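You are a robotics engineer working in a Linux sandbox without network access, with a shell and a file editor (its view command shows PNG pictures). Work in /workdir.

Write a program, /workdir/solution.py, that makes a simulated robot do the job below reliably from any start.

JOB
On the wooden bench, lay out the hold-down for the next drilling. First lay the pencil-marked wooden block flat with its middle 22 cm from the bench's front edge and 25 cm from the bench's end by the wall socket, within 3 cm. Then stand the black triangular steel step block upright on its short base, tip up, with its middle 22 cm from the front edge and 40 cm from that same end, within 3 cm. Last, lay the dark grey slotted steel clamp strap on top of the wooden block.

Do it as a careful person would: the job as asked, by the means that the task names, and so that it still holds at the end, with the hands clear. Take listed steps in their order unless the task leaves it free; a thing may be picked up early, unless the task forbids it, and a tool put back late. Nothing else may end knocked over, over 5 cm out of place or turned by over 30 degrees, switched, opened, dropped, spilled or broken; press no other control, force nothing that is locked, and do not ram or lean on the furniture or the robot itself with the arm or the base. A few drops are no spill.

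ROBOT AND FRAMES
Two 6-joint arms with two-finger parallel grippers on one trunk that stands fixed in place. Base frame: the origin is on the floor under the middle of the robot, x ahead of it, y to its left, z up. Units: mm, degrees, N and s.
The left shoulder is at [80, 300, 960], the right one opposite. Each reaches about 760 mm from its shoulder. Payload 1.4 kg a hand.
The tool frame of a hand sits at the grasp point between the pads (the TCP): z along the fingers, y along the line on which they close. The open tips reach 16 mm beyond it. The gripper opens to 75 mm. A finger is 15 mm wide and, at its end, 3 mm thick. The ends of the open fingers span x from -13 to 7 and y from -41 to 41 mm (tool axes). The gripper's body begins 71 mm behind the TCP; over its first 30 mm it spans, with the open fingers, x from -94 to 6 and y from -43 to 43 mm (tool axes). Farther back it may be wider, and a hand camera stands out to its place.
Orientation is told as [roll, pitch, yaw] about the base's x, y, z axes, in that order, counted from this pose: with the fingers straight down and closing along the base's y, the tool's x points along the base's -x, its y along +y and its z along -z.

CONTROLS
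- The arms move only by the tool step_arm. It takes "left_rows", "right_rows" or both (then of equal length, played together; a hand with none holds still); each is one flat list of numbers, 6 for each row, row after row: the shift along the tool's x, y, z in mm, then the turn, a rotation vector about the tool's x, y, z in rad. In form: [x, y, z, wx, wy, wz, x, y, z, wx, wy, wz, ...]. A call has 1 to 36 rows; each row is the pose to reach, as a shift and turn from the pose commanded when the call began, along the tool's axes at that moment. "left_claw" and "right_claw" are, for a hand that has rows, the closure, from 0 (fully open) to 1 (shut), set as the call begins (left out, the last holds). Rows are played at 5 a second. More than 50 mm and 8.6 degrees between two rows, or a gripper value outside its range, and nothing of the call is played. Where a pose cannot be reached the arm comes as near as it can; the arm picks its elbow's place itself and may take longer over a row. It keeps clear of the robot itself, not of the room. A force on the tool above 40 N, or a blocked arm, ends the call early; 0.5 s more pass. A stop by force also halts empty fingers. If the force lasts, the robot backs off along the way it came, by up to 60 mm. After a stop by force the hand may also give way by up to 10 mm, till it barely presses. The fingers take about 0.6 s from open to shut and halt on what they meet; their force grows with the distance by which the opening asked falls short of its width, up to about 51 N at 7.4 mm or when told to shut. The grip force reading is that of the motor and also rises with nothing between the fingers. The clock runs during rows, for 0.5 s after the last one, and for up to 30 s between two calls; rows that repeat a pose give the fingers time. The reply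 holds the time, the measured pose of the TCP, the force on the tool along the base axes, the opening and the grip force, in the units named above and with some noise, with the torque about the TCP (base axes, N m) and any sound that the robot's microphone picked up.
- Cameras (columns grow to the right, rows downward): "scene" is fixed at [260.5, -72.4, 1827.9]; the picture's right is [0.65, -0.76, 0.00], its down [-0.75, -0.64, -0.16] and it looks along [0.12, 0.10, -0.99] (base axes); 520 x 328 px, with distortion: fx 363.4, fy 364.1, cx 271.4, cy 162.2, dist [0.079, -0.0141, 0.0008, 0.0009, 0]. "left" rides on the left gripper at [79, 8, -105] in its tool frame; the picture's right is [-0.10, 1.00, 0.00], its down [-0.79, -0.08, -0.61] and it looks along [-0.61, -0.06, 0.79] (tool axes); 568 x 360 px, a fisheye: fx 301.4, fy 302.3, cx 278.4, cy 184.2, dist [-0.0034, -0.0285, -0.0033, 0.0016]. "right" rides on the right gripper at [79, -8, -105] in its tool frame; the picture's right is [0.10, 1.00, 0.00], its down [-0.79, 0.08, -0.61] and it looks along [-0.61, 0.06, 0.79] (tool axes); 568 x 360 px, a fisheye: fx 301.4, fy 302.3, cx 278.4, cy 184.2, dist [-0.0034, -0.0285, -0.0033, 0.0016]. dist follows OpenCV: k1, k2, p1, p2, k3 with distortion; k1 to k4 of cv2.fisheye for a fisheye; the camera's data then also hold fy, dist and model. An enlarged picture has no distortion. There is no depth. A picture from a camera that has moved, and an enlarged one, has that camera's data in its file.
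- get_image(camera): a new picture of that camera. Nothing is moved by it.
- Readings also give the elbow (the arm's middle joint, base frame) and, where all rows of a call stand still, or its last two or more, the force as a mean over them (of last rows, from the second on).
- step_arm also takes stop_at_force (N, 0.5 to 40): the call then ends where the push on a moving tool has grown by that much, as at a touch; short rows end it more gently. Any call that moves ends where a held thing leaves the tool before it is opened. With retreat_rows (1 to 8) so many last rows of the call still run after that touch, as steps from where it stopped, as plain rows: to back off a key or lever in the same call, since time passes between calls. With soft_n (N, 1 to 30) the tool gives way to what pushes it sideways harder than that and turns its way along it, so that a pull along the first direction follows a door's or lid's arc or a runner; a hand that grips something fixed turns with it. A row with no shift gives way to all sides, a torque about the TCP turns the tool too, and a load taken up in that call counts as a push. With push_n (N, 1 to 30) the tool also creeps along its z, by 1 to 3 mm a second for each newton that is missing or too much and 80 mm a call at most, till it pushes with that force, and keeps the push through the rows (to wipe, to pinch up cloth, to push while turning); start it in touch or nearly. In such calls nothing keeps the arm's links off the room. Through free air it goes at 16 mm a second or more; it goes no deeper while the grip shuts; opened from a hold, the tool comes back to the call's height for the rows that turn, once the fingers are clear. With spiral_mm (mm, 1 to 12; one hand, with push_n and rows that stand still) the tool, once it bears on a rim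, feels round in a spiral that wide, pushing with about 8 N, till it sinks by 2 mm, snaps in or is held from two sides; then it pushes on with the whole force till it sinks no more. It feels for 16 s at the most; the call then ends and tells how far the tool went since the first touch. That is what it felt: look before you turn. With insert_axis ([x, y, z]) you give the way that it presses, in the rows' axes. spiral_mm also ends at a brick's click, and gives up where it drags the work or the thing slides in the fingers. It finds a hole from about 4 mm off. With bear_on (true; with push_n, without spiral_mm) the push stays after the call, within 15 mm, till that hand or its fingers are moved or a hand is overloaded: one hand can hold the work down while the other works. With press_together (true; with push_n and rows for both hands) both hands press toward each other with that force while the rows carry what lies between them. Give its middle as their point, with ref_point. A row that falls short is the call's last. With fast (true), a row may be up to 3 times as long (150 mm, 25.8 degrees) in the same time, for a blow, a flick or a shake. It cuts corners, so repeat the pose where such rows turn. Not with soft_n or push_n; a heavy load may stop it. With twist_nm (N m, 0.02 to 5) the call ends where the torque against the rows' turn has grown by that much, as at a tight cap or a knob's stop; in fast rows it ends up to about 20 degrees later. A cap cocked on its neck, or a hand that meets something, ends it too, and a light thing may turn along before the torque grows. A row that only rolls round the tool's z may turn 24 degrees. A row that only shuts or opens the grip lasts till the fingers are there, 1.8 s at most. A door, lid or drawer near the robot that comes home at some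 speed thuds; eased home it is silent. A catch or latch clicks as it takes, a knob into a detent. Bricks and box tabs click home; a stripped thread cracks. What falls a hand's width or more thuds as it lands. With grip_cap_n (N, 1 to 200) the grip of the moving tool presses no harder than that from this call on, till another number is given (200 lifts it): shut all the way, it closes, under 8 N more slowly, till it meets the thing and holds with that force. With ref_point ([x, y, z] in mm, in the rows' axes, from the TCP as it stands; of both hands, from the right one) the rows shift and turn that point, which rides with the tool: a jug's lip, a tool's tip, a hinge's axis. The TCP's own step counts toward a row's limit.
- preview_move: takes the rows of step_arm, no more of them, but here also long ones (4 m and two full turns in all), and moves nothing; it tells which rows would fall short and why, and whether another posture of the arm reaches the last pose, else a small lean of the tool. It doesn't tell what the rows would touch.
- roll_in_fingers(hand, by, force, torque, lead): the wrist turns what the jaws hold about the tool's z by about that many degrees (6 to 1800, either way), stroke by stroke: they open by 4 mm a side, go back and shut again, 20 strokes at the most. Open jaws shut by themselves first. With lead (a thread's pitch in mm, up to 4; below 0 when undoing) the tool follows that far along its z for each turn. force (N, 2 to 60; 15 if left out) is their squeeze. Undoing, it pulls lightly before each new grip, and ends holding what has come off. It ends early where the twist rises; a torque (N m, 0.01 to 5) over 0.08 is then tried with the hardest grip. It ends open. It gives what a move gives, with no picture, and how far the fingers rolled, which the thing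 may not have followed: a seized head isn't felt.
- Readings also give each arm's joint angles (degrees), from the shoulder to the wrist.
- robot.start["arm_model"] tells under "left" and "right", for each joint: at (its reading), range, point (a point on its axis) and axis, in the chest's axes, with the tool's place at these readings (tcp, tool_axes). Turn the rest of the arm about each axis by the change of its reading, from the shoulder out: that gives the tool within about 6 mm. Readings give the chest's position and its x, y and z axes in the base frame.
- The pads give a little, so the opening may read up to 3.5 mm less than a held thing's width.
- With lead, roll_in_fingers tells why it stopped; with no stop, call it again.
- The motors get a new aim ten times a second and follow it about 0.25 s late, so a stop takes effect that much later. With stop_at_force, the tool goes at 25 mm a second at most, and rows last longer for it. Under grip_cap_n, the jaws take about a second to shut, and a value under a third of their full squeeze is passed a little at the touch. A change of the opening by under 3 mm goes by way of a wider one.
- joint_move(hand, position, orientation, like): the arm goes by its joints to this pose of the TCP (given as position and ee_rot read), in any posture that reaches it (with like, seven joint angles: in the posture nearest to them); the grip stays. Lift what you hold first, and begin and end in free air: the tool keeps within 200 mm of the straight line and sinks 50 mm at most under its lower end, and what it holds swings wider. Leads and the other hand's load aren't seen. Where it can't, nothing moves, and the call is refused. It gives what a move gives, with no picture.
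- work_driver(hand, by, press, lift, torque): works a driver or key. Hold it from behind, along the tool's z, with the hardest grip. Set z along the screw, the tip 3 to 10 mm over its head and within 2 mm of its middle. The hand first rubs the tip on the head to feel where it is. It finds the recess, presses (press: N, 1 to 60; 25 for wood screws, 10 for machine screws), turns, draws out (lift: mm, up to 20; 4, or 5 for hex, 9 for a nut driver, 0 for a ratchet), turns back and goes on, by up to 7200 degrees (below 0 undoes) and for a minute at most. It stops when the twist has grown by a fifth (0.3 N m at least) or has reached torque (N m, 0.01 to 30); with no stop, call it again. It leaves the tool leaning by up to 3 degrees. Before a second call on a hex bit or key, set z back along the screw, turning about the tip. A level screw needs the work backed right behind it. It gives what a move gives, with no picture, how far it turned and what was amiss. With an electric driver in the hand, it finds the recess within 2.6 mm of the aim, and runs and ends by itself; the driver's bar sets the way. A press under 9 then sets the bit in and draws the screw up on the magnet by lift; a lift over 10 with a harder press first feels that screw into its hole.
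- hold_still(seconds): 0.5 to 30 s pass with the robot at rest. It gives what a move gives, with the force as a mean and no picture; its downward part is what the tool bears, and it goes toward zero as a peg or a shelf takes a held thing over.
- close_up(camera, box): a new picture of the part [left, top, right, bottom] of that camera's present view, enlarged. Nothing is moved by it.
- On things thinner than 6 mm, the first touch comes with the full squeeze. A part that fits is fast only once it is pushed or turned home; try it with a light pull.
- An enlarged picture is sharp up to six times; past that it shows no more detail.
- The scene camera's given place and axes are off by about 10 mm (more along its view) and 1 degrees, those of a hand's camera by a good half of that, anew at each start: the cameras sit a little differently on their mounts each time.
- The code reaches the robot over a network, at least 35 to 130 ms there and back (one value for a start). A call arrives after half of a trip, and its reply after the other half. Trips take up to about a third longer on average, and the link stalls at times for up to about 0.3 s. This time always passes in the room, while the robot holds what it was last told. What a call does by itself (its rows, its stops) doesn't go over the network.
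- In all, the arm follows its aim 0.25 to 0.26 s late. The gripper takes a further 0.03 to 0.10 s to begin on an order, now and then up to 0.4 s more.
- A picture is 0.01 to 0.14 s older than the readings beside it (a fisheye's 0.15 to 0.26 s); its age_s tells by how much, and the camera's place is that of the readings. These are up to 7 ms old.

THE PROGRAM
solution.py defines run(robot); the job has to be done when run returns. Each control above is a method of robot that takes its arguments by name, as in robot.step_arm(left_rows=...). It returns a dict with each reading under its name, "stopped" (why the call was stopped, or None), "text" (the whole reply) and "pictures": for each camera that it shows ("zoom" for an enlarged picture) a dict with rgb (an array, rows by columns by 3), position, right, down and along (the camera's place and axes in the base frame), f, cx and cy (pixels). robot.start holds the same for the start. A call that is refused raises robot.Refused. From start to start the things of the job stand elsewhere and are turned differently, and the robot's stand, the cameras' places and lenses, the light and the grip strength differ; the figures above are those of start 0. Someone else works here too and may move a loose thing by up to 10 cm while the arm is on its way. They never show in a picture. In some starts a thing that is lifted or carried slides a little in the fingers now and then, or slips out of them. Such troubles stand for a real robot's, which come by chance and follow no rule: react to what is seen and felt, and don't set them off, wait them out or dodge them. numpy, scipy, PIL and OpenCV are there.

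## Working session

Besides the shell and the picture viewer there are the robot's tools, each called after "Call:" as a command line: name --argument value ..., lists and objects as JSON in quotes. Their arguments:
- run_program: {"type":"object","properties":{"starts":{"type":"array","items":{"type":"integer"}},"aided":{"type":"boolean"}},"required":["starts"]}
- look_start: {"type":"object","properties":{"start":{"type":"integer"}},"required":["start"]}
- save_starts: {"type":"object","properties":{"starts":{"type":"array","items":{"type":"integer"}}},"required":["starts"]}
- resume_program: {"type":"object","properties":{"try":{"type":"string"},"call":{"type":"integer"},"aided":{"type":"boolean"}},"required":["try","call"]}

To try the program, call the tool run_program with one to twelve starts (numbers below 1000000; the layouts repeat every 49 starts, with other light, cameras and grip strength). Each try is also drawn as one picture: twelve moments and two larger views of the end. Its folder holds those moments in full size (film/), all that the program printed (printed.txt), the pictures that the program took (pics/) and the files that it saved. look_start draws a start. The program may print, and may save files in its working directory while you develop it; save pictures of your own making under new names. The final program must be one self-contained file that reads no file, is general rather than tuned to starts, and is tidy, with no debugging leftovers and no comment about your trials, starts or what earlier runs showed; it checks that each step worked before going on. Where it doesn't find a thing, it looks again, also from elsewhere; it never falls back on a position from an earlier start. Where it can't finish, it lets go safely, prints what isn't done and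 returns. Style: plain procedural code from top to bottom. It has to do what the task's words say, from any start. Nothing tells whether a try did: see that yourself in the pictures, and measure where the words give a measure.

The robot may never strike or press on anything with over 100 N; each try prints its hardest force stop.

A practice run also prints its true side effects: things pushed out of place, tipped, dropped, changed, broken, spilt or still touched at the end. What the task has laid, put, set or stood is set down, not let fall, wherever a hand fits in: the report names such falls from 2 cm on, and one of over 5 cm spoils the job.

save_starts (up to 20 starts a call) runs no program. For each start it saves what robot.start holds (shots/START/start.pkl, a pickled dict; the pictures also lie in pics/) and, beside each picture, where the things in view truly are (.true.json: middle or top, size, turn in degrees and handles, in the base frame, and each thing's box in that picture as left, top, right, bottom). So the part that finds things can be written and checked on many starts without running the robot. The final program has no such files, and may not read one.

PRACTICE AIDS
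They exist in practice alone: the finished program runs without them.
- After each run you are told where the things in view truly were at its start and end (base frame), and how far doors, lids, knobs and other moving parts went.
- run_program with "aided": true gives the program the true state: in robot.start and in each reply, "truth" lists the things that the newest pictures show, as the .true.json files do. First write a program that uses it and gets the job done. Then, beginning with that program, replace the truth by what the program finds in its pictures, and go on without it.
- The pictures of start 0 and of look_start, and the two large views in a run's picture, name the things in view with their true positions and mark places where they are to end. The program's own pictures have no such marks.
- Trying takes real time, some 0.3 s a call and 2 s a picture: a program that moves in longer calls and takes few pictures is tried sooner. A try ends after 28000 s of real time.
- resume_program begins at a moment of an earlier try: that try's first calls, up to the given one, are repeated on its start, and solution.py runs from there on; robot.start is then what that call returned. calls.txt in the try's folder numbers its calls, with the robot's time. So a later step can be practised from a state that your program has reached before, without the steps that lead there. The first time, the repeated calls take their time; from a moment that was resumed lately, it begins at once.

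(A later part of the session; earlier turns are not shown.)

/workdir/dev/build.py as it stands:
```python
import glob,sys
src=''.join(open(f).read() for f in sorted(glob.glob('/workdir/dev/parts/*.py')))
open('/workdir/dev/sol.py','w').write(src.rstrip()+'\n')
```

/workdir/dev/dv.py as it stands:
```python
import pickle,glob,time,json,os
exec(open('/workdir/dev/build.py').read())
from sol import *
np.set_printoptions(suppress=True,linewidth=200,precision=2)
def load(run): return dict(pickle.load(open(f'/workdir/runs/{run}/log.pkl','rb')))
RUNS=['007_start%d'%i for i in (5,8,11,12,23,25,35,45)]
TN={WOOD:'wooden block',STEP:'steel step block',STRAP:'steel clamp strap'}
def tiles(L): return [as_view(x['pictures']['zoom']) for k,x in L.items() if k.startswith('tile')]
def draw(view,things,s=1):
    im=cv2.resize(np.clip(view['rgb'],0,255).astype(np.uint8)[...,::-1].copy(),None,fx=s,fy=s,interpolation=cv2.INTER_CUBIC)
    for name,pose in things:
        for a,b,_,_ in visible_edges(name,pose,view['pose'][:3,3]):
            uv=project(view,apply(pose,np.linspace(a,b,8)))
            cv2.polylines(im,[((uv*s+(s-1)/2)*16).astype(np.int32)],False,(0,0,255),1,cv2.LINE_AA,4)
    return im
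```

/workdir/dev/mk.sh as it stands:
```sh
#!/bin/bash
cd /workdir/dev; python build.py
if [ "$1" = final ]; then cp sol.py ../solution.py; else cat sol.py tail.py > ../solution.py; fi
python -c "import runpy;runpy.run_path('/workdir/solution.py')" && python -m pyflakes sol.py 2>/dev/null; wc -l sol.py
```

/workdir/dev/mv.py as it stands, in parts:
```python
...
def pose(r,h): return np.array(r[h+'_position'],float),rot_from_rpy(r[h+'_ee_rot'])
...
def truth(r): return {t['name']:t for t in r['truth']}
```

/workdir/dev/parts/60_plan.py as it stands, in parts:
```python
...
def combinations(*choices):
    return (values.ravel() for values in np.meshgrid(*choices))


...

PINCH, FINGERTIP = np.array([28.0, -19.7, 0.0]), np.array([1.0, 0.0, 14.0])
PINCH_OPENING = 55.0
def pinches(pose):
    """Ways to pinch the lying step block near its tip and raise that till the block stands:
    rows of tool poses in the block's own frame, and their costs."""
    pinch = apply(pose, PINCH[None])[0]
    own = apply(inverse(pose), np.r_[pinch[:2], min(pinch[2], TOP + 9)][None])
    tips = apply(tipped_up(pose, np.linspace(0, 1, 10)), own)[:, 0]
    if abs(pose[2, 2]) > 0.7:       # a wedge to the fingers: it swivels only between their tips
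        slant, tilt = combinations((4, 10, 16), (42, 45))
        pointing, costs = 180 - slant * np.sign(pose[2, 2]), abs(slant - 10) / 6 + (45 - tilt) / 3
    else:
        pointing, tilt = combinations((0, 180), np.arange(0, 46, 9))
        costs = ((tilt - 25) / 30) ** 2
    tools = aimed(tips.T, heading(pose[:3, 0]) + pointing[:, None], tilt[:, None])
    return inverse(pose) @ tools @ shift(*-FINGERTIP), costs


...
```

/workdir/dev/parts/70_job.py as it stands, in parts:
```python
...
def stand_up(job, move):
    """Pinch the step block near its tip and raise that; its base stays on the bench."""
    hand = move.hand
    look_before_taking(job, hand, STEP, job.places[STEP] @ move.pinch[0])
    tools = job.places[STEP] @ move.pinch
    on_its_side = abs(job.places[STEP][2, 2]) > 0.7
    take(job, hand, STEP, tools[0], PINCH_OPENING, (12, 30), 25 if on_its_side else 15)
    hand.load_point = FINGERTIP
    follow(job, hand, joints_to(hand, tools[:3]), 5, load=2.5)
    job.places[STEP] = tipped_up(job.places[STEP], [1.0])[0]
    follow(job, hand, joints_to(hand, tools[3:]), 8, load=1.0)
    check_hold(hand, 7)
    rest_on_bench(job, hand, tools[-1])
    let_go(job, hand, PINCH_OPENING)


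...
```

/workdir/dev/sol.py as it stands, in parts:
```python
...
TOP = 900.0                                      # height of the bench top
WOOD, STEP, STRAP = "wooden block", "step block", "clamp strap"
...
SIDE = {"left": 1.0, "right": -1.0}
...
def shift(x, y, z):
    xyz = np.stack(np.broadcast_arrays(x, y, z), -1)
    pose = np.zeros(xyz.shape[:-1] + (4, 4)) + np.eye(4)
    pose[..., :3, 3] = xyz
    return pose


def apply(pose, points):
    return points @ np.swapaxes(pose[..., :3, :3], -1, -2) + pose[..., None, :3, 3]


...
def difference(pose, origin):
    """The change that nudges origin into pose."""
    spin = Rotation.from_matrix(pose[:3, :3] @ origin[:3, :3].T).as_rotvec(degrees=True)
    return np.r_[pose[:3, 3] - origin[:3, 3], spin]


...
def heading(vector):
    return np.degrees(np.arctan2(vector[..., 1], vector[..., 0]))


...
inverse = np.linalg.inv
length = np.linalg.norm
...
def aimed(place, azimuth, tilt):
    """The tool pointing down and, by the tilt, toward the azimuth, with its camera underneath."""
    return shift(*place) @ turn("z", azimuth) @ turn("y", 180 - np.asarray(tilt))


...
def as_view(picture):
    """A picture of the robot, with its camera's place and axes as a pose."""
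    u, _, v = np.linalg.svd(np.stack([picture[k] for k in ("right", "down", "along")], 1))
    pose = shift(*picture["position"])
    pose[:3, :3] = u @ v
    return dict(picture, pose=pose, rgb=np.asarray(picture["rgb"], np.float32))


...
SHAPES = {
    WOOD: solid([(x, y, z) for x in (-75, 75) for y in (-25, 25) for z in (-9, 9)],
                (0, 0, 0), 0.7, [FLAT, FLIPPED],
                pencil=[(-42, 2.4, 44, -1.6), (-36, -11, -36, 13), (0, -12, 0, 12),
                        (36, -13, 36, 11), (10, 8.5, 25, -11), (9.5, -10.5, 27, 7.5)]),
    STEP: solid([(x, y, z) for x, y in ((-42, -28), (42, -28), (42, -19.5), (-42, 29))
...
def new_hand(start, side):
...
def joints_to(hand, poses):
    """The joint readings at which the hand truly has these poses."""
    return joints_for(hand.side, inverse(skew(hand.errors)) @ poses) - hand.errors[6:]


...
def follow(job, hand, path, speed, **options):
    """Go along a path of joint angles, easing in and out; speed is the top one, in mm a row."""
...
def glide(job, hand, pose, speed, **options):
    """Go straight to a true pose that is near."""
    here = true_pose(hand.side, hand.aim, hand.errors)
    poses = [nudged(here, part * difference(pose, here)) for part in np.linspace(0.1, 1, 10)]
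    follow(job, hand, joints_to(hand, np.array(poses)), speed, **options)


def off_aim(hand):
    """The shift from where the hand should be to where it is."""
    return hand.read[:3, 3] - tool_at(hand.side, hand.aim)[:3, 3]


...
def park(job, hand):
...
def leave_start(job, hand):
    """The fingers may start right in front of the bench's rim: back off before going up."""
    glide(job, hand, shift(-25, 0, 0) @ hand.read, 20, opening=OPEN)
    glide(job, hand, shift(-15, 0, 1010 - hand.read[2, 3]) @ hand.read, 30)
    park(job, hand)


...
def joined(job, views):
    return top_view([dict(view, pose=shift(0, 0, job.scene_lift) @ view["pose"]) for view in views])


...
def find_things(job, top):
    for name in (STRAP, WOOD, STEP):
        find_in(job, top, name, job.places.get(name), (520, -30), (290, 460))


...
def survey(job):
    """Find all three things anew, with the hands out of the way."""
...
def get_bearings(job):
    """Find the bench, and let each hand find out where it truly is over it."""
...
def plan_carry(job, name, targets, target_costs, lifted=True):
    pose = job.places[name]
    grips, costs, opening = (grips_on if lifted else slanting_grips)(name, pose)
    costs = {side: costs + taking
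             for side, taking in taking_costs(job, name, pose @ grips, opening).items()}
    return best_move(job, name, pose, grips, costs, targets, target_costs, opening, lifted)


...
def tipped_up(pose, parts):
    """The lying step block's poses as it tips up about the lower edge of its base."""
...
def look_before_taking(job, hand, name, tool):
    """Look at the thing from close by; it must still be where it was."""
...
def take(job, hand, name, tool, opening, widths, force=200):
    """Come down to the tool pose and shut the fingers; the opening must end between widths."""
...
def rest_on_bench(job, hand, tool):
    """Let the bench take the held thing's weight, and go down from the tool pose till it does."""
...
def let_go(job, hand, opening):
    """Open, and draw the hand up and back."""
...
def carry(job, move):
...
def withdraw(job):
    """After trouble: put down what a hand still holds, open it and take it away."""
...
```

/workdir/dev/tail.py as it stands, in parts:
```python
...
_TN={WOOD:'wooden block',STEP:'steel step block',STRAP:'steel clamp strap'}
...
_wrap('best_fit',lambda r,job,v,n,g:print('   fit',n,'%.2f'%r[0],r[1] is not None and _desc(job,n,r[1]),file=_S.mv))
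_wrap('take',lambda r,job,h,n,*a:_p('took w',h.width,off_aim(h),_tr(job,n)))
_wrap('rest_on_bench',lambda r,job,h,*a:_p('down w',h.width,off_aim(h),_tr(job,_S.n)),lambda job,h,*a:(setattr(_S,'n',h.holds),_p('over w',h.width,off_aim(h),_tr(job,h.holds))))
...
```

```bash
cd /workdir/dev; python - <<'E'
p='parts/60_plan.py';s=open(p).read()
a=s.index("    if abs(pose[2, 2]) > 0.7:  ");b=s.index("    return inverse(pose) @ tools @ shift(*-FINGERTIP)")
s=s[:a]+'''    if abs(pose[2, 2]) > 0.7:       # on its side, it swivels only between the very fingertips
        slant, tilt, rock = combinations((0, 4, 8), 45, (0, 0.5, 1))
        pointing, costs = 180 - slant * np.sign(pose[2, 2]), abs(slant - 4) / 4 + 2 * (1 - rock)
    else:
        pointing, tilt, rock = combinations((0, 180), np.arange(0, 46, 9), 0)
        costs = ((tilt - 25) / 30) ** 2
    tilts = tilt[:, None] + rock[:, None] * np.interp(range(10), (1, 3, 9), (0, 11, -5))
    tools = aimed(tips.T, heading(pose[:3, 0]) + pointing[:, None], tilts)
'''+s[b:]
s=s.replace("np.array([28.0, -19.7, 0.0])","np.array([25.0, -18.8, 0.0])")
open(p,'w').write(s)
p='parts/70_job.py';s=open(p).read()
s=s.replace('''    on_its_side = abs(job.places[STEP][2, 2]) > 0.7
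''','').replace("(12, 30), 25 if on_its_side else 15)","(12, 30), force=13)").replace("8, load=1.0)","8, load=1.5)")
open(p,'w').write(s)
E
./mk.sh
```

```text
1459 sol.py
```

Call:
run_program --starts '[0,5]' --aided true

```text
start 0: the program ran to its end; ended at 115 s after 56 calls; force stops 0; side effects: none; picture: runs/016_start0/film.png
truly, at the start (base frame, mm): wooden block middle [464.0, 173.0, 909.0], turned 0.0 degrees; side bench top top [693.0, -450.0, 900.0], turned -90.0 degrees; steel step block middle [428.0, -37.0, 913.0], turned -176.0 degrees; steel clamp strap middle [415.0, -151.0, 910.0], turned -118.0 degrees; left side bench drawer middle [566.0, -121.0, 778.0], slid to 0.0 (shut 0.0, open 415.0); microfibre cloth middle [570.0, -508.0, 903.0], its own corners [[451.0, -642.0, 903.0], [694.0, -629.0, 904.0], [684.0, -383.0, 903.0], [440.0, -395.0, 904.0]], 100% lying open; spare cap screw middle [468.0, -690.0, 916.0], turned 0.0 degrees
truly, at the end (base frame, mm): wooden block middle [588.0, 48.0, 909.0], turned 7.0 degrees; side bench top top [693.0, -450.0, 900.0], turned -90.0 degrees; steel step block middle [429.0, -37.0, 913.0], turned -139.0 degrees; steel clamp strap middle [415.0, -151.0, 910.0], turned -118.0 degrees; left side bench drawer middle [566.0, -121.0, 778.0], slid to 0.0 (shut 0.0, open 415.0); pack two catch middle [782.0, 0.0, 973.0], turned to -0.0 degrees (shut 0.0, open 9.0); spare cap screw middle [468.0, -690.0, 916.0], turned 0.0 degrees; battery charger middle [818.0, 0.0, 929.0], turned -90.0 degrees
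truly, parts that move: left side bench drawer slides from 0 (shut) to 415 (open) mm: 0 at the start, 0 to 0 on the way, 0 at the end; pack two catch turns from 0 (shut) to 9 (open) degrees: -0 at the start, -0 to -0 on the way, -0 at the end; g clamp screw turns from 5000 (shut) to 0 (open) degrees: -0 at the start, -0 to -0 on the way, -0 at the end; g clamp pad slides from -25 (shut) to 42 (open) mm: -0 at the start, -0 to -0 on the way, -0 at the end

start 5: the program ran to its end; ended at 116 s after 56 calls; force stops 0; side effects: none; picture: runs/016_start5/film.png
truly, at the start (base frame, mm): wooden block middle [467.0, 116.0, 909.0], turned 0.0 degrees; side bench top top [693.0, -450.0, 900.0], turned -90.0 degrees; steel step block middle [428.0, -37.0, 913.0], turned -176.0 degrees; steel clamp strap middle [487.0, -348.0, 910.0], turned -95.0 degrees; left side bench drawer middle [566.0, -121.0, 778.0], slid to 0.0 (shut 0.0, open 415.0); microfibre cloth middle [570.0, -508.0, 903.0], its own corners [[451.0, -642.0, 903.0], [694.0, -629.0, 904.0], [684.0, -383.0, 903.0], [440.0, -395.0, 904.0]], 100% lying open; spare cap screw middle [468.0, -690.0, 916.0], turned 0.0 degrees
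truly, at the end (base frame, mm): wooden block middle [588.0, 45.0, 909.0], turned 6.0 degrees; side bench top top [693.0, -450.0, 900.0], turned -90.0 degrees; steel step block middle [429.0, -37.0, 913.0], turned 174.0 degrees; steel clamp strap middle [487.0, -348.0, 910.0], turned -95.0 degrees; left side bench drawer middle [566.0, -121.0, 778.0], slid to 0.0 (shut 0.0, open 415.0); pack two catch middle [782.0, 0.0, 973.0], turned to -0.0 degrees (shut 0.0, open 9.0); spare cap screw middle [468.0, -690.0, 916.0], turned 0.0 degrees; battery charger middle [818.0, 0.0, 929.0], turned -90.0 degrees; microfibre cloth middle [570.0, -508.0, 903.0], its own corners [[451.0, -642.0, 903.0], [694.0, -629.0, 904.0], [684.0, -383.0, 903.0], [440.0, -395.0, 904.0]], 100% lying open; drill battery middle [838.0, 0.0, 975.0], turned -90.0 degrees
truly, parts that move: left side bench drawer slides from 0 (shut) to 415 (open) mm: 0 at the start, 0 to 0 on the way, 0 at the end; pack two catch turns from 0 (shut) to 9 (open) degrees: -0 at the start, -0 to -0 on the way, -0 at the end; g clamp screw turns from 5000 (shut) to 0 (open) degrees: -0 at the start, -0 to -0 on the way, -0 at the end; g clamp pad slides from -25 (shut) to 42 (open) mm: -0 at the start, -0 to -0 on the way, -0 at the end
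```

```bash
cd /workdir/runs/; for d in 016*; do echo $d; grep -v "look . True" $d/out.txt; done
```

```text
016_start0
#24 bench [388.6 303.9] -1.5 lift -22
#24 PLACES strp 46,449 z0 y-30 r0 | wood 96,125 z0 y-1 r0 | step 60,335 z0 y-178 r0
#24 MOVE left wood 220,250 z0 y5 r0 c1 t40  h20 0s
#32 took w 49.3 [ 0.5  0.6 -0.7] T[464.0, 172.0, 909.0] y0.0 t0 [900.0, 919.0]
#36 over w 49.3 [ 0.4  0.3 -1.1] T[588.0, 48.0, 909.0] y7.0 t0 [900.0, 919.0]
#38 down w 49.3 [ 0.9  0.5 10.2] T[588.0, 48.0, 909.0] y7.0 t0 [900.0, 919.0]
#49 PLACES strp 46,449 z0 y-30 r0 | wood 219,250 z0 y5 r0 | step 60,335 z0 y-178 r0
#49 PINCH left c0.8 0s
Traceback (most recent call last):
  File "solution.py", line 1508, in run
    try: _run(_Proxy(robot))
         ~~~~^^^^^^^^^^^^^^^
  File "solution.py", line 1454, in run
    work_on(job, not_done(job)[0])
    ~~~~~~~^^^^^^^^^^^^^^^^^^^^^^^
  File "solution.py", line 1434, in work_on
    (carry if move.pinch is None else stand_up)(job, move)
    ~~~~~~~~~~~~~~~~~~~~~~~~~~~~~~~~~~~~~~~~~~~^^^^^^^^^^^
  File "solution.py", line 1369, in stand_up
    take(job, hand, STEP, tools[0], PINCH_OPENING, (12, 30), force=13)
    ~~~~^^^^^^^^^^^^^^^^^^^^^^^^^^^^^^^^^^^^^^^^^^^^^^^^^^^^^^^^^^^^^^
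  File "solution.py", line 1486, in g
    if after: _S.dt=_time.process_time()-t;after(r,*a,**k)
                                           ~~~~~^^^^^^^^^^
TypeError: <lambda>() got an unexpected keyword argument 'force'
016_start5
#22 bench [384.7 294.4] -0.8 lift -17
#22 PLACES strp 119,646 z0 y-6 r0 | wood 97,182 z0 y-1 r0 | step 59,334 z0 y-177 r0
#22 MOVE left wood 220,250 z0 y5 r0 c0 t40  h20 0s
#31 took w 49.3 [-0.1  0.3 -0.4] T[467.0, 112.0, 909.0] y-1.0 t0 [900.0, 919.0]
#35 over w 49.3 [0.1 0.1 4.6] T[587.0, 45.0, 919.0] y6.0 t0 [909.0, 928.0]
#37 down w 49.3 [ 0.8 -0.7  6.8] T[588.0, 45.0, 910.0] y6.0 t0 [900.0, 919.0]
#48 PLACES strp 119,646 z0 y-6 r0 | wood 219,253 z0 y5 r0 | step 59,334 z0 y-177 r0
#48 PINCH left c0.7 0s
Traceback (most recent call last):
  File "solution.py", line 1508, in run
    try: _run(_Proxy(robot))
         ~~~~^^^^^^^^^^^^^^^
  File "solution.py", line 1454, in run
    work_on(job, not_done(job)[0])
    ~~~~~~~^^^^^^^^^^^^^^^^^^^^^^^
  File "solution.py", line 1434, in work_on
    (carry if move.pinch is None else stand_up)(job, move)
    ~~~~~~~~~~~~~~~~~~~~~~~~~~~~~~~~~~~~~~~~~~~^^^^^^^^^^^
  File "solution.py", line 1369, in stand_up
    take(job, hand, STEP, tools[0], PINCH_OPENING, (12, 30), force=13)
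    ~~~~^^^^^^^^^^^^^^^^^^^^^^^^^^^^^^^^^^^^^^^^^^^^^^^^^^^^^^^^^^^^^^
  File "solution.py", line 1486, in g
    if after: _S.dt=_time.process_time()-t;after(r,*a,**k)
                                           ~~~~~^^^^^^^^^^
TypeError: <lambda>() got an unexpected keyword argument 'force'
```

```bash
cd /workdir/dev; sed -i "s/_wrap('take',lambda r,job,h,n,\*a:/_wrap('take',lambda r,job,h,n,*a,**k:/" tail.py; ./mk.sh; cat > show.sh <<'E'
#!/bin/bash
cd /workdir/runs; for d in $1*; do echo "== $d"; grep -v "look . True" $d/out.txt | grep -v "${2:-XXXX}" | cut -c1-200; done; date
E
chmod +x show.sh
```

```text
1459 sol.py
```

Call:
run_program --starts '[0,5]' --aided true

```text
start 0: the program ran to its end; ended at 365 s after 220 calls; force stops 0; side effects: none; picture: runs/017_start0/film.png
truly, at the start (base frame, mm): wooden block middle [464.0, 173.0, 909.0], turned 0.0 degrees; side bench top top [693.0, -450.0, 900.0], turned -90.0 degrees; steel step block middle [428.0, -37.0, 913.0], turned -176.0 degrees; steel clamp strap middle [415.0, -151.0, 910.0], turned -118.0 degrees; left side bench drawer middle [566.0, -121.0, 778.0], slid to 0.0 (shut 0.0, open 415.0); microfibre cloth middle [570.0, -508.0, 903.0], its own corners [[451.0, -642.0, 903.0], [694.0, -629.0, 904.0], [684.0, -383.0, 903.0], [440.0, -395.0, 904.0]], 100% lying open; spare cap screw middle [468.0, -690.0, 916.0], turned 0.0 degrees
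truly, at the end (base frame, mm): wooden block middle [583.0, 68.0, 909.0], turned 21.0 degrees; side bench top top [693.0, -450.0, 900.0], turned -90.0 degrees; steel step block middle [709.0, 76.0, 942.0], turned 78.0 degrees; steel clamp strap middle [660.0, 24.0, 913.0], turned -156.0 degrees; spare cap screw middle [468.0, -690.0, 916.0], turned 0.0 degrees
truly, parts that move: left side bench drawer slides from 0 (shut) to 415 (open) mm: 0 at the start, 0 to 0 on the way, 0 at the end; pack two catch turns from 0 (shut) to 9 (open) degrees: -0 at the start, -0 to -0 on the way, -0 at the end; g clamp screw turns from 5000 (shut) to 0 (open) degrees: -0 at the start, -0 to -0 on the way, -0 at the end; g clamp pad slides from -25 (shut) to 42 (open) mm: -0 at the start, -0 to -0 on the way, -0 at the end

start 5: the program ran to its end; ended at 239 s after 132 calls; force stops 0; side effects: none; picture: runs/017_start5/film.png
truly, at the start (base frame, mm): wooden block middle [467.0, 116.0, 909.0], turned 0.0 degrees; side bench top top [693.0, -450.0, 900.0], turned -90.0 degrees; steel step block middle [428.0, -37.0, 913.0], turned -176.0 degrees; steel clamp strap middle [487.0, -348.0, 910.0], turned -95.0 degrees; left side bench drawer middle [566.0, -121.0, 778.0], slid to 0.0 (shut 0.0, open 415.0); microfibre cloth middle [570.0, -508.0, 903.0], its own corners [[451.0, -642.0, 903.0], [694.0, -629.0, 904.0], [684.0, -383.0, 903.0], [440.0, -395.0, 904.0]], 100% lying open; spare cap screw middle [468.0, -690.0, 916.0], turned 0.0 degrees
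truly, at the end (base frame, mm): wooden block middle [589.0, 45.0, 909.0], turned 6.0 degrees; side bench top top [693.0, -450.0, 900.0], turned -90.0 degrees; steel step block middle [584.0, -111.0, 942.0], turned 158.0 degrees; steel clamp strap middle [587.0, 49.0, 928.0], turned -78.0 degrees; spare cap screw middle [468.0, -690.0, 916.0], turned 0.0 degrees; microfibre cloth middle [570.0, -508.0, 903.0], its own corners [[451.0, -642.0, 903.0], [694.0, -629.0, 904.0], [684.0, -383.0, 903.0], [440.0, -395.0, 904.0]], 100% lying open
truly, parts that move: left side bench drawer slides from 0 (shut) to 415 (open) mm: 0 at the start, 0 to 0 on the way, 0 at the end; pack two catch turns from 0 (shut) to 9 (open) degrees: -0 at the start, -0 to -0 on the way, -0 at the end; g clamp screw turns from 5000 (shut) to 0 (open) degrees: -0 at the start, -0 to -0 on the way, -0 at the end; g clamp pad slides from -25 (shut) to 42 (open) mm: -0 at the start, -0 to -0 on the way, -0 at the end
```

```bash
cd /workdir/dev; ./show.sh 017 "wood 220\|^#[23][0-9] "
```

```text
== 017_start0
#49 PLACES strp 46,449 z0 y-30 r0 | wood 219,250 z0 y5 r0 | step 60,335 z0 y-178 r0
#49 PINCH left c0.8 0s
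#57 took w 19.8 [-0.5 -0.1 -1.2] T[429.0, -37.0, 913.0] y-129.0 t90 [900.0, 925.0]
#60 over w 19.4 [-9.8 -0.4 -3.1] T[483.0, -36.0, 943.0] y179.0 t30 [900.0, 986.0]
#63 down w 19.4 [-3.9 -2.2 11.2] T[489.0, -38.0, 943.0] y179.0 t30 [900.0, 985.0]
#74 PLACES strp 46,449 z0 y-30 r0 | wood 219,250 z0 y5 r0 | step 101,333 z0 y171 r0
#74 PINCH left c0.7 0s
#82 took w 19.8 [-1.   0.4 -0.4] T[469.0, -36.0, 913.0] y153.0 t90 [900.0, 925.0]
#85 over w 19.4 [-7.5  0.9 -1.4] T[524.0, -46.0, 943.0] y168.0 t29 [900.0, 986.0]
#87 down w 19.4 [-6.1  0.4  5.8] T[526.0, -47.0, 943.0] y168.0 t28 [900.0, 986.0]
#98 PLACES strp 46,449 z0 y-30 r0 | wood 219,250 z0 y5 r0 | step 135,336 z0 y162 r0
#98 PINCH left c2.4 0s
#107 took w 22.1 [ 0.3  0.2 -2. ] T[503.0, -39.0, 913.0] y-169.0 t90 [900.0, 925.0]
#110 over w 22.1 [-5.1  0.4 -5.1] T[560.0, -60.0, 943.0] y158.0 t27 [900.0, 986.0]
#112 down w 22.1 [ 1.9 -2.3  5.5] T[566.0, -63.0, 944.0] y158.0 t18 [900.0, 988.0]
#123 PLACES strp 46,449 z0 y-30 r0 | wood 219,250 z0 y5 r0 | step 210,366 z0 y-23 r2
#123 MOVE right step 220,400 z0 y-119 r2 c1 t55  h20 0s
#132 took w 25.4 [-1.1 -1.2 -2.1] T[579.0, -68.0, 942.0] y158.0 t0 [900.0, 984.0]
#139 over w 25.4 [0.1 1.5 5.7] T[599.0, -106.0, 951.0] y63.0 t1 [909.0, 994.0]
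#141 down w 25.4 [ 0.8 -0.2  7.3] T[599.0, -106.0, 942.0] y63.0 t1 [900.0, 984.0]
#152 PLACES strp 46,449 z0 y-30 r0 | wood 219,250 z0 y5 r0 | step 230,404 z0 y-119 r2
#152 MOVE left strp 219,250 z18 y5 r0 c1 t45  h38 0s
#162 took w 27.2 [-1.1 -1.6 -0.1] T[466.0, -189.0, 910.0] y-123.0 t0 [900.0, 920.0]
#171 over w 26.8 [ 6.7 -2.3 10.1] T[658.0, 47.0, 925.0] y-84.0 t13 [900.0, 951.0]
#173 down w 26.8 [ 7.4 -5.4 14. ] T[660.0, 44.0, 922.0] y-85.0 t10 [900.0, 944.0]
#184 PLACES strp 292,273 z0 y-2 r2 | wood 215,230 z0 y19 r0 | step 341,221 z0 y-104 r2
Trouble: the arms have no way to bring the step block to its place
#184 WITHDRAW
#190 PLACES strp 293,273 z0 y-2 r2 | wood 215,230 z0 y19 r0 | step 341,221 z0 y-105 r2
Trouble: the arms have no way to bring the step block to its place
#190 WITHDRAW
#196 PLACES strp 294,272 z0 y-2 r2 | wood 215,230 z0 y19 r0 | step 341,221 z0 y-104 r2
Trouble: the arms have no way to bring the step block to its place
#196 WITHDRAW
#202 PLACES strp 294,272 z0 y-2 r2 | wood 215,230 z0 y19 r0 | step 341,221 z0 y-104 r2
Trouble: the arms have no way to bring the step block to its place
#202 WITHDRAW
#208 PLACES strp 292,273 z0 y-2 r2 | wood 215,230 z0 y19 r0 | step 341,221 z0 y-104 r2
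Trouble: the arms have no way to bring the step block to its place
#208 WITHDRAW
#214 PLACES strp 292,273 z0 y-2 r2 | wood 215,230 z0 y19 r0 | step 341,221 z0 y-104 r2
Trouble: the arms have no way to bring the step block to its place
#214 WITHDRAW
#220 PLACES strp 294,273 z0 y-2 r2 | wood 215,230 z0 y19 r0 | step 341,221 z0 y-104 r2
Not done: ['step block', 'clamp strap']
== 017_start5
#48 PINCH left c0.6 0s
#56 took w 22.4 [ 0.2  0.7 -1. ] T[429.0, -38.0, 913.0] y-106.0 t90 [900.0, 925.0]
#59 over w 22.1 [-3.8 -0.3 -2.5] T[486.0, -36.0, 944.0] y180.0 t15 [900.0, 988.0]
#61 down w 22.1 [ 5.3 -1.3  6.8] T[494.0, -36.0, 943.0] y-180.0 t5 [900.0, 986.0]
#72 MOVE right step 220,400 z0 y-23 r2 c0 t50  h20 0s
#83 took w 25.5 [-0.9  0.3  3.2] T[496.0, -36.0, 942.0] y-175.0 t1 [900.0, 984.0]
#90 over w 25.5 [ 1.4 -0.1  0.2] T[584.0, -111.0, 942.0] y158.0 t0 [900.0, 984.0]
#92 down w 25.5 [ 0.7 -0.3 10.7] T[583.0, -110.0, 942.0] y158.0 t1 [900.0, 985.0]
#104 MOVE right strp 212,253 z18 y10 r0 c2 t45  h38 0s
#112 took w 26.9 [-0.4 -0.7  0. ] T[487.0, -348.0, 910.0] y-95.0 t0 [900.0, 920.0]
#118 over w 26.9 [ 1.3  2.6 -1.1] T[587.0, 49.0, 929.0] y-78.0 t0 [918.0, 939.0]
#120 down w 26.9 [0.9 2.5 9.3] T[587.0, 49.0, 929.0] y-78.0 t1 [918.0, 940.0]
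#132 PLACES strp 218,249 z18 y11 r0 | wood 219,252 z0 y5 r0 | step 215,408 z0 y-22 r2
Not done: []
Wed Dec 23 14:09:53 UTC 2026
```

View /workdir/runs/017_start0/film.png

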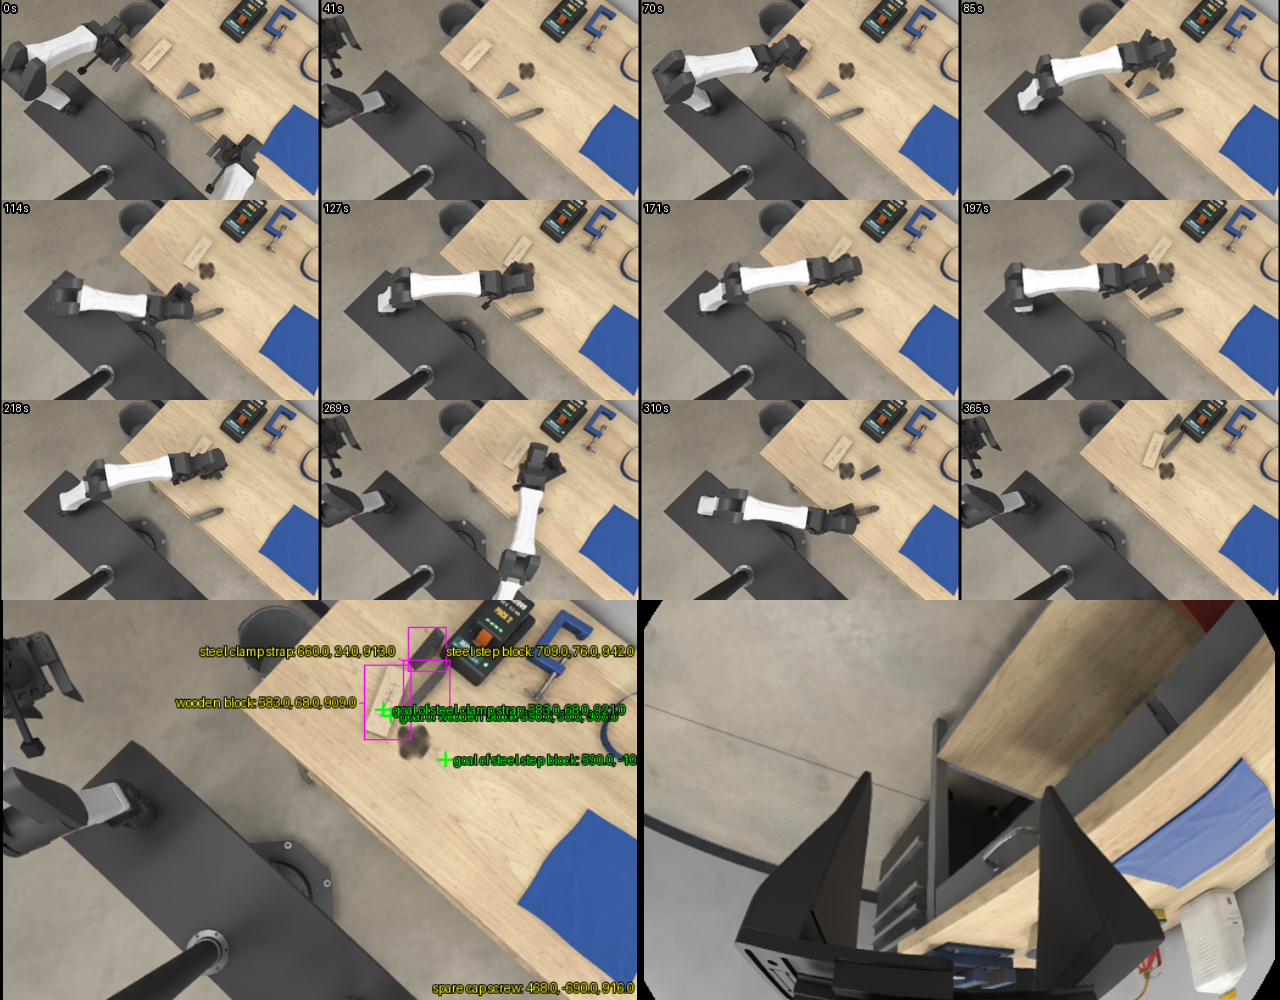

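```bash
cd /workdir/runs/017_start0; grep -n "" mv.txt | sed -n '/MOVE left strp/,/down w 26.8/p' | cut -d: -f2- | cut -c1-150; grep -A14 "#49 \|PINCH left c0.8" mv.txt | sed -n 1,16p | cut -c1-150
```

```text
>> MOVE left strp 219,250 z18 y5 r0 c1 t45  h38 0s
   #153 298s l n36 [ 371.  -114.1 1017.8] off [ 0.3  1.9 23.4] dq [ 0.1 -3.1  0.8 -0.9 -0.1  0.3] w 75.1 L0.0 
   #154 299s l n4 [ 372.2 -118.4  997.6] off [ 1.3 -2.3  3.5] dq [-0.1 -0.1 -0.3 -0.4  0.3 -0.2] w 75.1 L0.0 
>> look l True m0.98 [-0.2  0.  -0.4 -1.8 -1.2  0.5]
   #157 304s l n5 [ 398.9 -131.4  959.3] off [-0.6  0.5 -4.5] dq [ 0.   0.1  0.8 -0.6 -0.2  0. ] w 57.1 L0.0 
   #158 305s l n5 [ 411.8 -138.5  945.8] off [-0.6  0.8  1.8] dq [-0.  -0.4  0.3  0.   0.1 -0.1] w 57.1 L0.0 
   #159 307s l n6 [ 412.2 -139.7  921.6] off [-0.2 -0.4  2.6] dq [-0.1 -0.2 -0.1  0.1  0.   0.1] w 57.1 L0.0 
   #160 308s l n2 [ 412.3 -139.5  920.1] off [-0.2 -0.2  1.1] dq [-0.  -0.2  0.2 -0.2  0.   0.1] w 57.1 L0.0 
   #161 310s l n5 [ 411.4 -140.9  918.9] off [-1.1 -1.6 -0.1] dq [-0.1 -0.2  0.4 -0.5 -0.5  0.1] w 27.2 L0.0 
>> took w 27.2 [-1.1 -1.6 -0.1] T[466.0, -189.0, 910.0] y-123.0 t0 [900.0, 920.0]
   #163 312s l n9 [ 411.5 -138.8  952.3] off [-3.2  2.  -4.4] dq [ 0.   0.4 -0.4  1.4 -0.6  0.1] w 26.8 L3.9 
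   #164 314s l n2 [ 413.8 -140.   953.6] off [-0.8  0.8 -3.2] dq [ 0.   0.3 -0.   0.3 -0.2  0.1] w 26.8 L3.9 
   #165 319s l n24 [583.8  29.  962.1] off [ -6.7 -18.    5.1] dq [-1.1 -1.2  1.1 -1.3 -2.7  0.3] w 26.8 L3.9 
   #166 320s l n2 [592.   39.8 962.7] off [ 1.2 -7.2  5.6] dq [-0.1  0.1 -1.2  0.  -1.6 -0.2] w 26.8 L3.9 
   #167 321s l n2 [594.1  44.6 960.9] off [ 3.2 -2.4  3.8] dq [ 0.   0.2 -0.7 -0.4 -0.2  0.2] w 26.8 L3.9 
   #168 322s l n2 [594.5  44.7 960.4] off [ 3.6 -2.3  3.3] dq [-0.   0.2 -0.6 -0.7  0.1 -0.1] w 26.8 L3.9 
   #169 323s l n2 [594.   44.6 959.8] off [ 3.1 -2.4  2.7] dq [-0.2 -0.1  0.1 -1.1  0.4 -0.1] w 26.8 L3.9 
   #170 325s l n6 [597.5  44.6 951.4] off [ 6.7 -2.3 10.1] dq [-0.1 -0.3 -0.5 -1.5  0.9  0.1] w 26.8 L3.9 
>> over w 26.8 [ 6.7 -2.3 10.1] T[658.0, 47.0, 925.0] y-84.0 t13 [900.0, 951.0]
   #172 326s l n6 [598.1  41.5 943.4] off [ 7.4 -5.4 14. ] dq [-0.2 -0.8 -0.2 -2.2  0.3  0.2] w 26.8 L0.0 
>> down w 26.8 [ 7.4 -5.4 14. ] T[660.0, 44.0, 922.0] y-85.0 t10 [900.0, 944.0]
>> PINCH left c0.8 0s
   #50 102s l n32 [356.6 -15.3 999.4] off [ 1.4 -2.6  4.6] dq [-0.1 -0.3 -0.4 -0.4  0.1 -0.1] w 75.1 L0.0 
>> look l True m0.98 [-0.3 -0.1 -0.3 -1.7 -0.9  0.4]
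   #53 106s l n5 [389.9 -16.6 966.8] off [-0.8 -0.6  2.2] dq [-0.1 -0.1 -0.3  0.4 -0.1 -0.1] w 55.1 L0.0 
   #54 108s l n5 [405.5 -16.1 946.2] off [-0.2  0.1  1.6] dq [-0.  -0.2 -0.1  0.2  0.1 -0.1] w 55.1 L0.0 
   #55 110s l n6 [405.  -15.9 920.5] off [-0.7  0.3  0.9] dq [-0.1 -0.3  0.4 -0.2  0.2 -0. ] w 55.1 L0.0 
   #56 114s l n5 [405.2 -16.3 918.4] off [-0.5 -0.1 -1.2] dq [-0.   0.   0.3 -0.3 -0.1  0.1] w 19.8 L0.0 
>> took w 19.8 [-0.5 -0.1 -1.2] T[429.0, -37.0, 913.0] y-129.0 t90 [900.0, 925.0]
   #58 118s l n16 [407.2 -12.9 930.3] off [ -4.9   3.  -10.5] dq [ 0.1  0.7  0.3  1.2 -1.  -0.3] w 19.6 L2.5 
   #59 124s l n27 [472.9 -12.6 975. ] off [-9.8 -0.4 -3.1] dq [-0.4 -0.6  1.   1.1 -1.1 -0.2] w 19.4 L1.5 
>> over w 19.4 [-9.8 -0.4 -3.1] T[483.0, -36.0, 943.0] y179.0 t30 [900.0, 986.0]
   #61 125s l n5 [475.1 -13.2 974.5] off [-7.4 -0.9  4.3] dq [-0.3 -0.9  0.1  1.2 -1.2  0.2] w 19.4 L0.0 
   #62 127s l n5 [478.4 -14.5 973.6] off [-3.9 -2.2 11.2] dq [-0.3 -1.  -0.9  1.2 -0.7  0.4] w 19.4 L0.0 
>> down w 19.4 [-3.9 -2.2 11.2] T[489.0, -38.0, 943.0] y179.0 t30 [900.0, 985.0]
   #64 129s l n5 [481.1 -12.7 966. ] off [-1.4 -0.4  3.5] dq [ 0.  -0.9  0.8 -0.6 -0.6  0.3] w 54.5 L0.0 
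```

```bash
cd /workdir/dev; python - <<'E'
from dv import *
L=pickle.load(open(f'/workdir/runs/017_start0/log.pkl','rb'))
for i,(n,k,r) in enumerate(L):
    if 146<i<172 and r.get('truth'): print(i,n,k.get('camera'),r['t'] if 't' in r else '',[(t['centre'],t['yaw']) for t in r['truth'] if 'strap' in t['name']])
cv2.imwrite('/tmp/a.png',np.hstack([L[156][2]['pictures']['left']['rgb'],L[52][2]['pictures']['left']['rgb']])[...,::-1])
E
```

```text
147 close_up scene  [([415.0, -151.0, 910.0], -118.0)]
148 close_up scene  [([415.0, -151.0, 910.0], -118.0)]
149 close_up scene  [([415.0, -151.0, 910.0], -118.0)]
150 close_up scene  [([415.0, -151.0, 910.0], -118.0)]
151 close_up scene  [([415.0, -151.0, 910.0], -118.0)]
152 close_up scene  [([415.0, -151.0, 910.0], -118.0)]
153 step_arm None 298.0 [([415.0, -151.0, 910.0], -118.0)]
154 step_arm None 299.4 [([415.0, -151.0, 910.0], -118.0)]
155 hold_still None 300.5 [([415.0, -151.0, 910.0], -118.0)]
156 get_image left  [([415.0, -151.0, 910.0], -118.0)]
157 step_arm None 303.8 [([464.0, -192.0, 910.0], -118.0)]
158 step_arm None 305.4 [([464.0, -192.0, 910.0], -118.0)]
159 step_arm None 307.1 [([464.0, -192.0, 910.0], -118.0)]
160 step_arm None 308.1 [([464.0, -192.0, 910.0], -118.0)]
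161 step_arm None 309.9 [([466.0, -189.0, 910.0], -123.0)]
162 get_image scene  [([466.0, -189.0, 910.0], -123.0)]
163 step_arm None 312.5 [([466.0, -182.0, 926.0], -119.0)]
164 step_arm None 313.5 [([468.0, -183.0, 927.0], -119.0)]
165 step_arm None 318.9 [([643.0, 26.0, 931.0], -88.0)]
166 step_arm None 319.9 [([651.0, 40.0, 931.0], -86.0)]
167 step_arm None 320.8 [([653.0, 46.0, 930.0], -85.0)]
168 step_arm None 321.8 [([654.0, 46.0, 930.0], -85.0)]
169 step_arm None 322.8 [([654.0, 46.0, 930.0], -85.0)]
170 step_arm None 324.6 [([658.0, 47.0, 925.0], -84.0)]
171 get_image scene  [([658.0, 47.0, 925.0], -84.0)]
```

View /tmp/a.png

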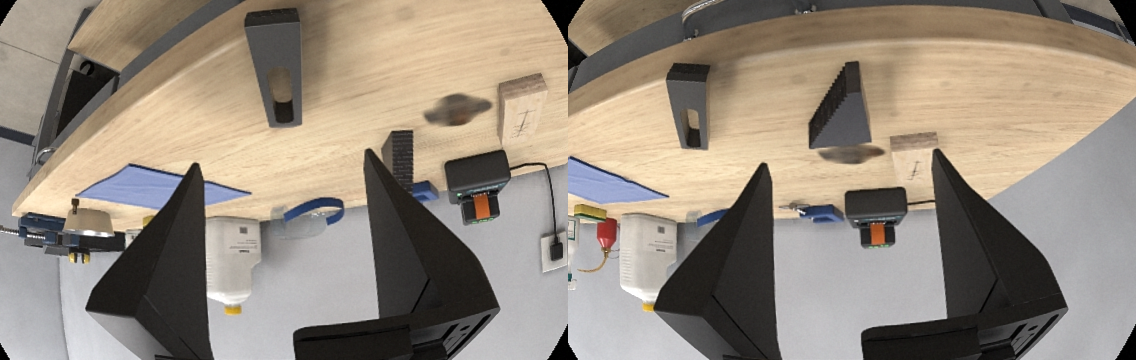

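```bash
cd /workdir/dev; python - <<'E'
from dv import *
for run in ('017_start0','017_start5','015_start0'):
  L=pickle.load(open(f'/workdir/runs/{run}/log.pkl','rb'))
  print(run,[(k['grip_cap_n'],r[('left' if 'left_rows' in k else 'right')+'_grasp_force'],'l' if 'left_rows' in k else 'r') for n,k,r in L if n=='step_arm' and k.get('grip_cap_n',200)<200])
E
cat > exp1.py <<'E'

def ppath(pose, px, slant, tilt, tilt2, zt):
    y=-28+(8.5+(42-px)*48.5/84)/2
    pinch = apply(pose, np.array([[px,y,0.]]))[0]
    own = apply(inverse(pose), np.r_[pinch[:2], TOP+zt][None])
    tips = apply(tipped_up(pose, np.linspace(0, 1, 10)), own)[:, 0]
    d=apply(pose,np.array([[0,0,0],[-np.cos(np.radians(slant)),np.sin(np.radians(slant)),0.]]))
    tl=np.interp(np.arange(10),[0,1,3,5,9],[tilt,tilt,tilt2[0],tilt2[0],tilt2[1]])
    return aimed(tips.T, heading(d[1]-d[0]), tl) @ shift(*-FINGERTIP)
def _run(robot):
    job = SimpleNamespace(
        robot=robot, hands={side: new_hand(robot.start, side) for side in SIDE},
        scene=as_view(robot.start["pictures"]["scene"]), scene_lift=0.0,
        bench=None, grain=None, free_radius=None, places={}, moves=dict.fromkeys(SHAPES, 0))
    for hand in job.hands.values():
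        leave_start(job, hand)
    get_bearings(job)
    hand=job.hands['left'];home=job.places[STEP]
    def T():
        _S.truth.pop(_TN[STEP],0);robot.hold_still(seconds=0.5);t=_S.truth.get(_TN[STEP])
        if not t: robot.get_image(camera=hand.side);t=_S.truth.get(_TN[STEP])
        return f"t{t['tilt']}/z{t['foot_top_z'][0]-900:.0f}/w{hand.width}/o{off_aim(hand)[2]:.0f}" if t else '?'
    for v in VARIANTS:
        try:
            px,slant,tilt,tilt2,zt,force,load=v
            if job.places[STEP][2,0]>0.5: print('stands');break
            d=difference(job.places[STEP],home)
            if abs(d[5])>12 or length(d[:2])>50:
                carry(job,plan_carry(job,STEP,(shift(10,0,0)@home)[None],np.zeros(1)));survey(job)
            look_before_taking(job,hand,STEP,ppath(job.places[STEP],*v[:5])[0])
            tools=ppath(job.places[STEP],*v[:5])
            take(job,hand,STEP,tools[0],55,(5,35),force)
            hand.load_point=FINGERTIP;out=[]
            follow(job, hand, joints_to(hand, tools[:3]), 7, load=load);out.append(T())
            follow(job, hand, joints_to(hand, tools[3:7]), 8);out.append(T())
            follow(job, hand, joints_to(hand, tools[7:]), 8, load=0);out.append(T())
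            glide(job,hand,shift(0,0,-6)@tools[-1],6,load=0);out.append(T())
            robot.get_image(camera=hand.side)
            follow(job, hand, joints_to(hand, tools[::-1]), 10, load=0)
            print('VARIANT',v,' '.join(out))
            rest_on_bench(job,hand,tools[0])
            let_go(job,hand,55)
        except Trouble as e:
            print('TROUBLE',v,e);withdraw(job)
        park(job,hand);find_things(job,joined(job,[as_view(robot.close_up(camera='scene',box=[190,90,400,222])['pictures']['zoom'])]))
        if len(job.places)<3: survey(job)
VARIANTS=[(25,4,45,(45,45),9,13,1.5),(25,4,45,(45,45),9,13,4),(25,4,45,(45,45),9,9,4),(25,4,45,(45,45),9,9,2),(25,4,45,(58,40),9,13,4),(25,4,45,(58,35),9,9,4),(25,4,45,(45,45),9,6,3),(25,14,45,(45,45),9,9,4),(25,0,45,(45,45),9,9,4),(29,4,45,(45,45),12,9,4),(25,4,45,(45,45),9,18,4.5)]
E
cat sol.py tail.py exp1.py > ../solution.py
```

```text
017_start0 [(13, 15.9, 'l'), (13, 14.9, 'l'), (13, 15.0, 'l')]
017_start5 [(13, 16.0, 'l')]
015_start0 [(15, 13.3, 'r'), (20, 18.1, 'r'), (12, 12.5, 'r'), (25, 25.3, 'r'), (15, 14.5, 'r'), (15, 11.5, 'r'), (15, 15.6, 'r'), (15, 12.8, 'r'), (15, 13.2, 'r'), (9, 10.7, 'r')]
```

Call:
run_program --starts '[0]' --aided true

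```text
start 0: the program ran to its end; ended at 691 s after 359 calls; force stops 0; side effects: none; picture: runs/018_start0/film.png
truly, at the start (base frame, mm): wooden block middle [464.0, 173.0, 909.0], turned 0.0 degrees; side bench top top [693.0, -450.0, 900.0], turned -90.0 degrees; steel step block middle [428.0, -37.0, 913.0], turned -176.0 degrees; steel clamp strap middle [415.0, -151.0, 910.0], turned -118.0 degrees; left side bench drawer middle [566.0, -121.0, 778.0], slid to 0.0 (shut 0.0, open 415.0); microfibre cloth middle [570.0, -508.0, 903.0], its own corners [[451.0, -642.0, 903.0], [694.0, -629.0, 904.0], [684.0, -383.0, 903.0], [440.0, -395.0, 904.0]], 100% lying open; spare cap screw middle [468.0, -690.0, 916.0], turned 0.0 degrees
truly, at the end (base frame, mm): wooden block middle [464.0, 173.0, 909.0], turned 0.0 degrees; side bench top top [693.0, -450.0, 900.0], turned -90.0 degrees; steel step block middle [437.0, -40.0, 913.0], turned 176.0 degrees; steel clamp strap middle [415.0, -151.0, 910.0], turned -118.0 degrees; spare cap screw middle [468.0, -690.0, 916.0], turned 0.0 degrees
truly, parts that move: left side bench drawer slides from 0 (shut) to 415 (open) mm: 0 at the start, 0 to 0 on the way, 0 at the end; pack two catch turns from 0 (shut) to 9 (open) degrees: -0 at the start, -0 to -0 on the way, -0 at the end; g clamp screw turns from 5000 (shut) to 0 (open) degrees: -0 at the start, -0 to -0 on the way, -0 at the end; g clamp pad slides from -25 (shut) to 42 (open) mm: -0 at the start, -0 to -0 on the way, -0 at the end
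```

```bash
cd /workdir/dev; ./show.sh 018 "took\|over w\|down w\|PLACES"
```

```text
== 018_start0
#24 bench [388.7 304.9] -1.5 lift -22
TROUBLE (25, 4, 45, (45, 45), 9, 13, 1.5) stopped in row 14 (left hand): the held thing left the tool; the commanded pose is now the measured one
#42 WITHDRAW
VARIANT (25, 4, 45, (45, 45), 9, 13, 4) t71/z0/w22.1/o-2 t29/z0/w19.4/o0 t26/z0/w19.4/o-3 t26/z0/w19.4/o3
VARIANT (25, 4, 45, (45, 45), 9, 9, 4) t68/z0/w22.1/o-1 t22/z0/w19.4/o4 t2/z0/w19.4/o4 t7/z0/w19.4/o10
TROUBLE (25, 4, 45, (45, 45), 9, 9, 2) stopped in row 16 (left hand): the held thing left the tool; the commanded pose is now the measured one
#122 WITHDRAW
VARIANT (25, 4, 45, (58, 40), 9, 13, 4) t75/z0/w19.4/o-5 t20/z0/w19.4/o5 t4/z0/w19.4/o4 t4/z0/w19.4/o10
VARIANT (25, 4, 45, (58, 35), 9, 9, 4) t73/z0/w19.6/o-3 t7/z0/w19.4/o8 t18/z0/w19.4/o6 t25/z0/w19.6/o11
TROUBLE (25, 4, 45, (45, 45), 9, 6, 3) stopped in row 1 (left hand): the held thing left the tool; the commanded pose is now the measured one
#225 WITHDRAW
TROUBLE (25, 14, 45, (45, 45), 9, 9, 4) stopped in row 6 (left hand): the held thing left the tool; the commanded pose is now the measured one
#241 WITHDRAW
VARIANT (25, 0, 45, (45, 45), 9, 9, 4) t71/z0/w19.6/o-0 t27/z0/w19.4/o2 t0/z0/w19.4/o3 t1/z0/w19.4/o8
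VARIANT (29, 4, 45, (45, 45), 12, 9, 4) t71/z0/w19.4/o-1 t22/z0/w16.9/o6 t1/z0/w16.9/o5 t8/z0/w16.9/o11
VARIANT (25, 4, 45, (45, 45), 9, 18, 4.5) t71/z0/w19.6/o-1 t18/z0/w19.4/o6 t6/z0/w19.4/o5 t12/z0/w19.4/o12
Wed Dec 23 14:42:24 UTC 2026
```

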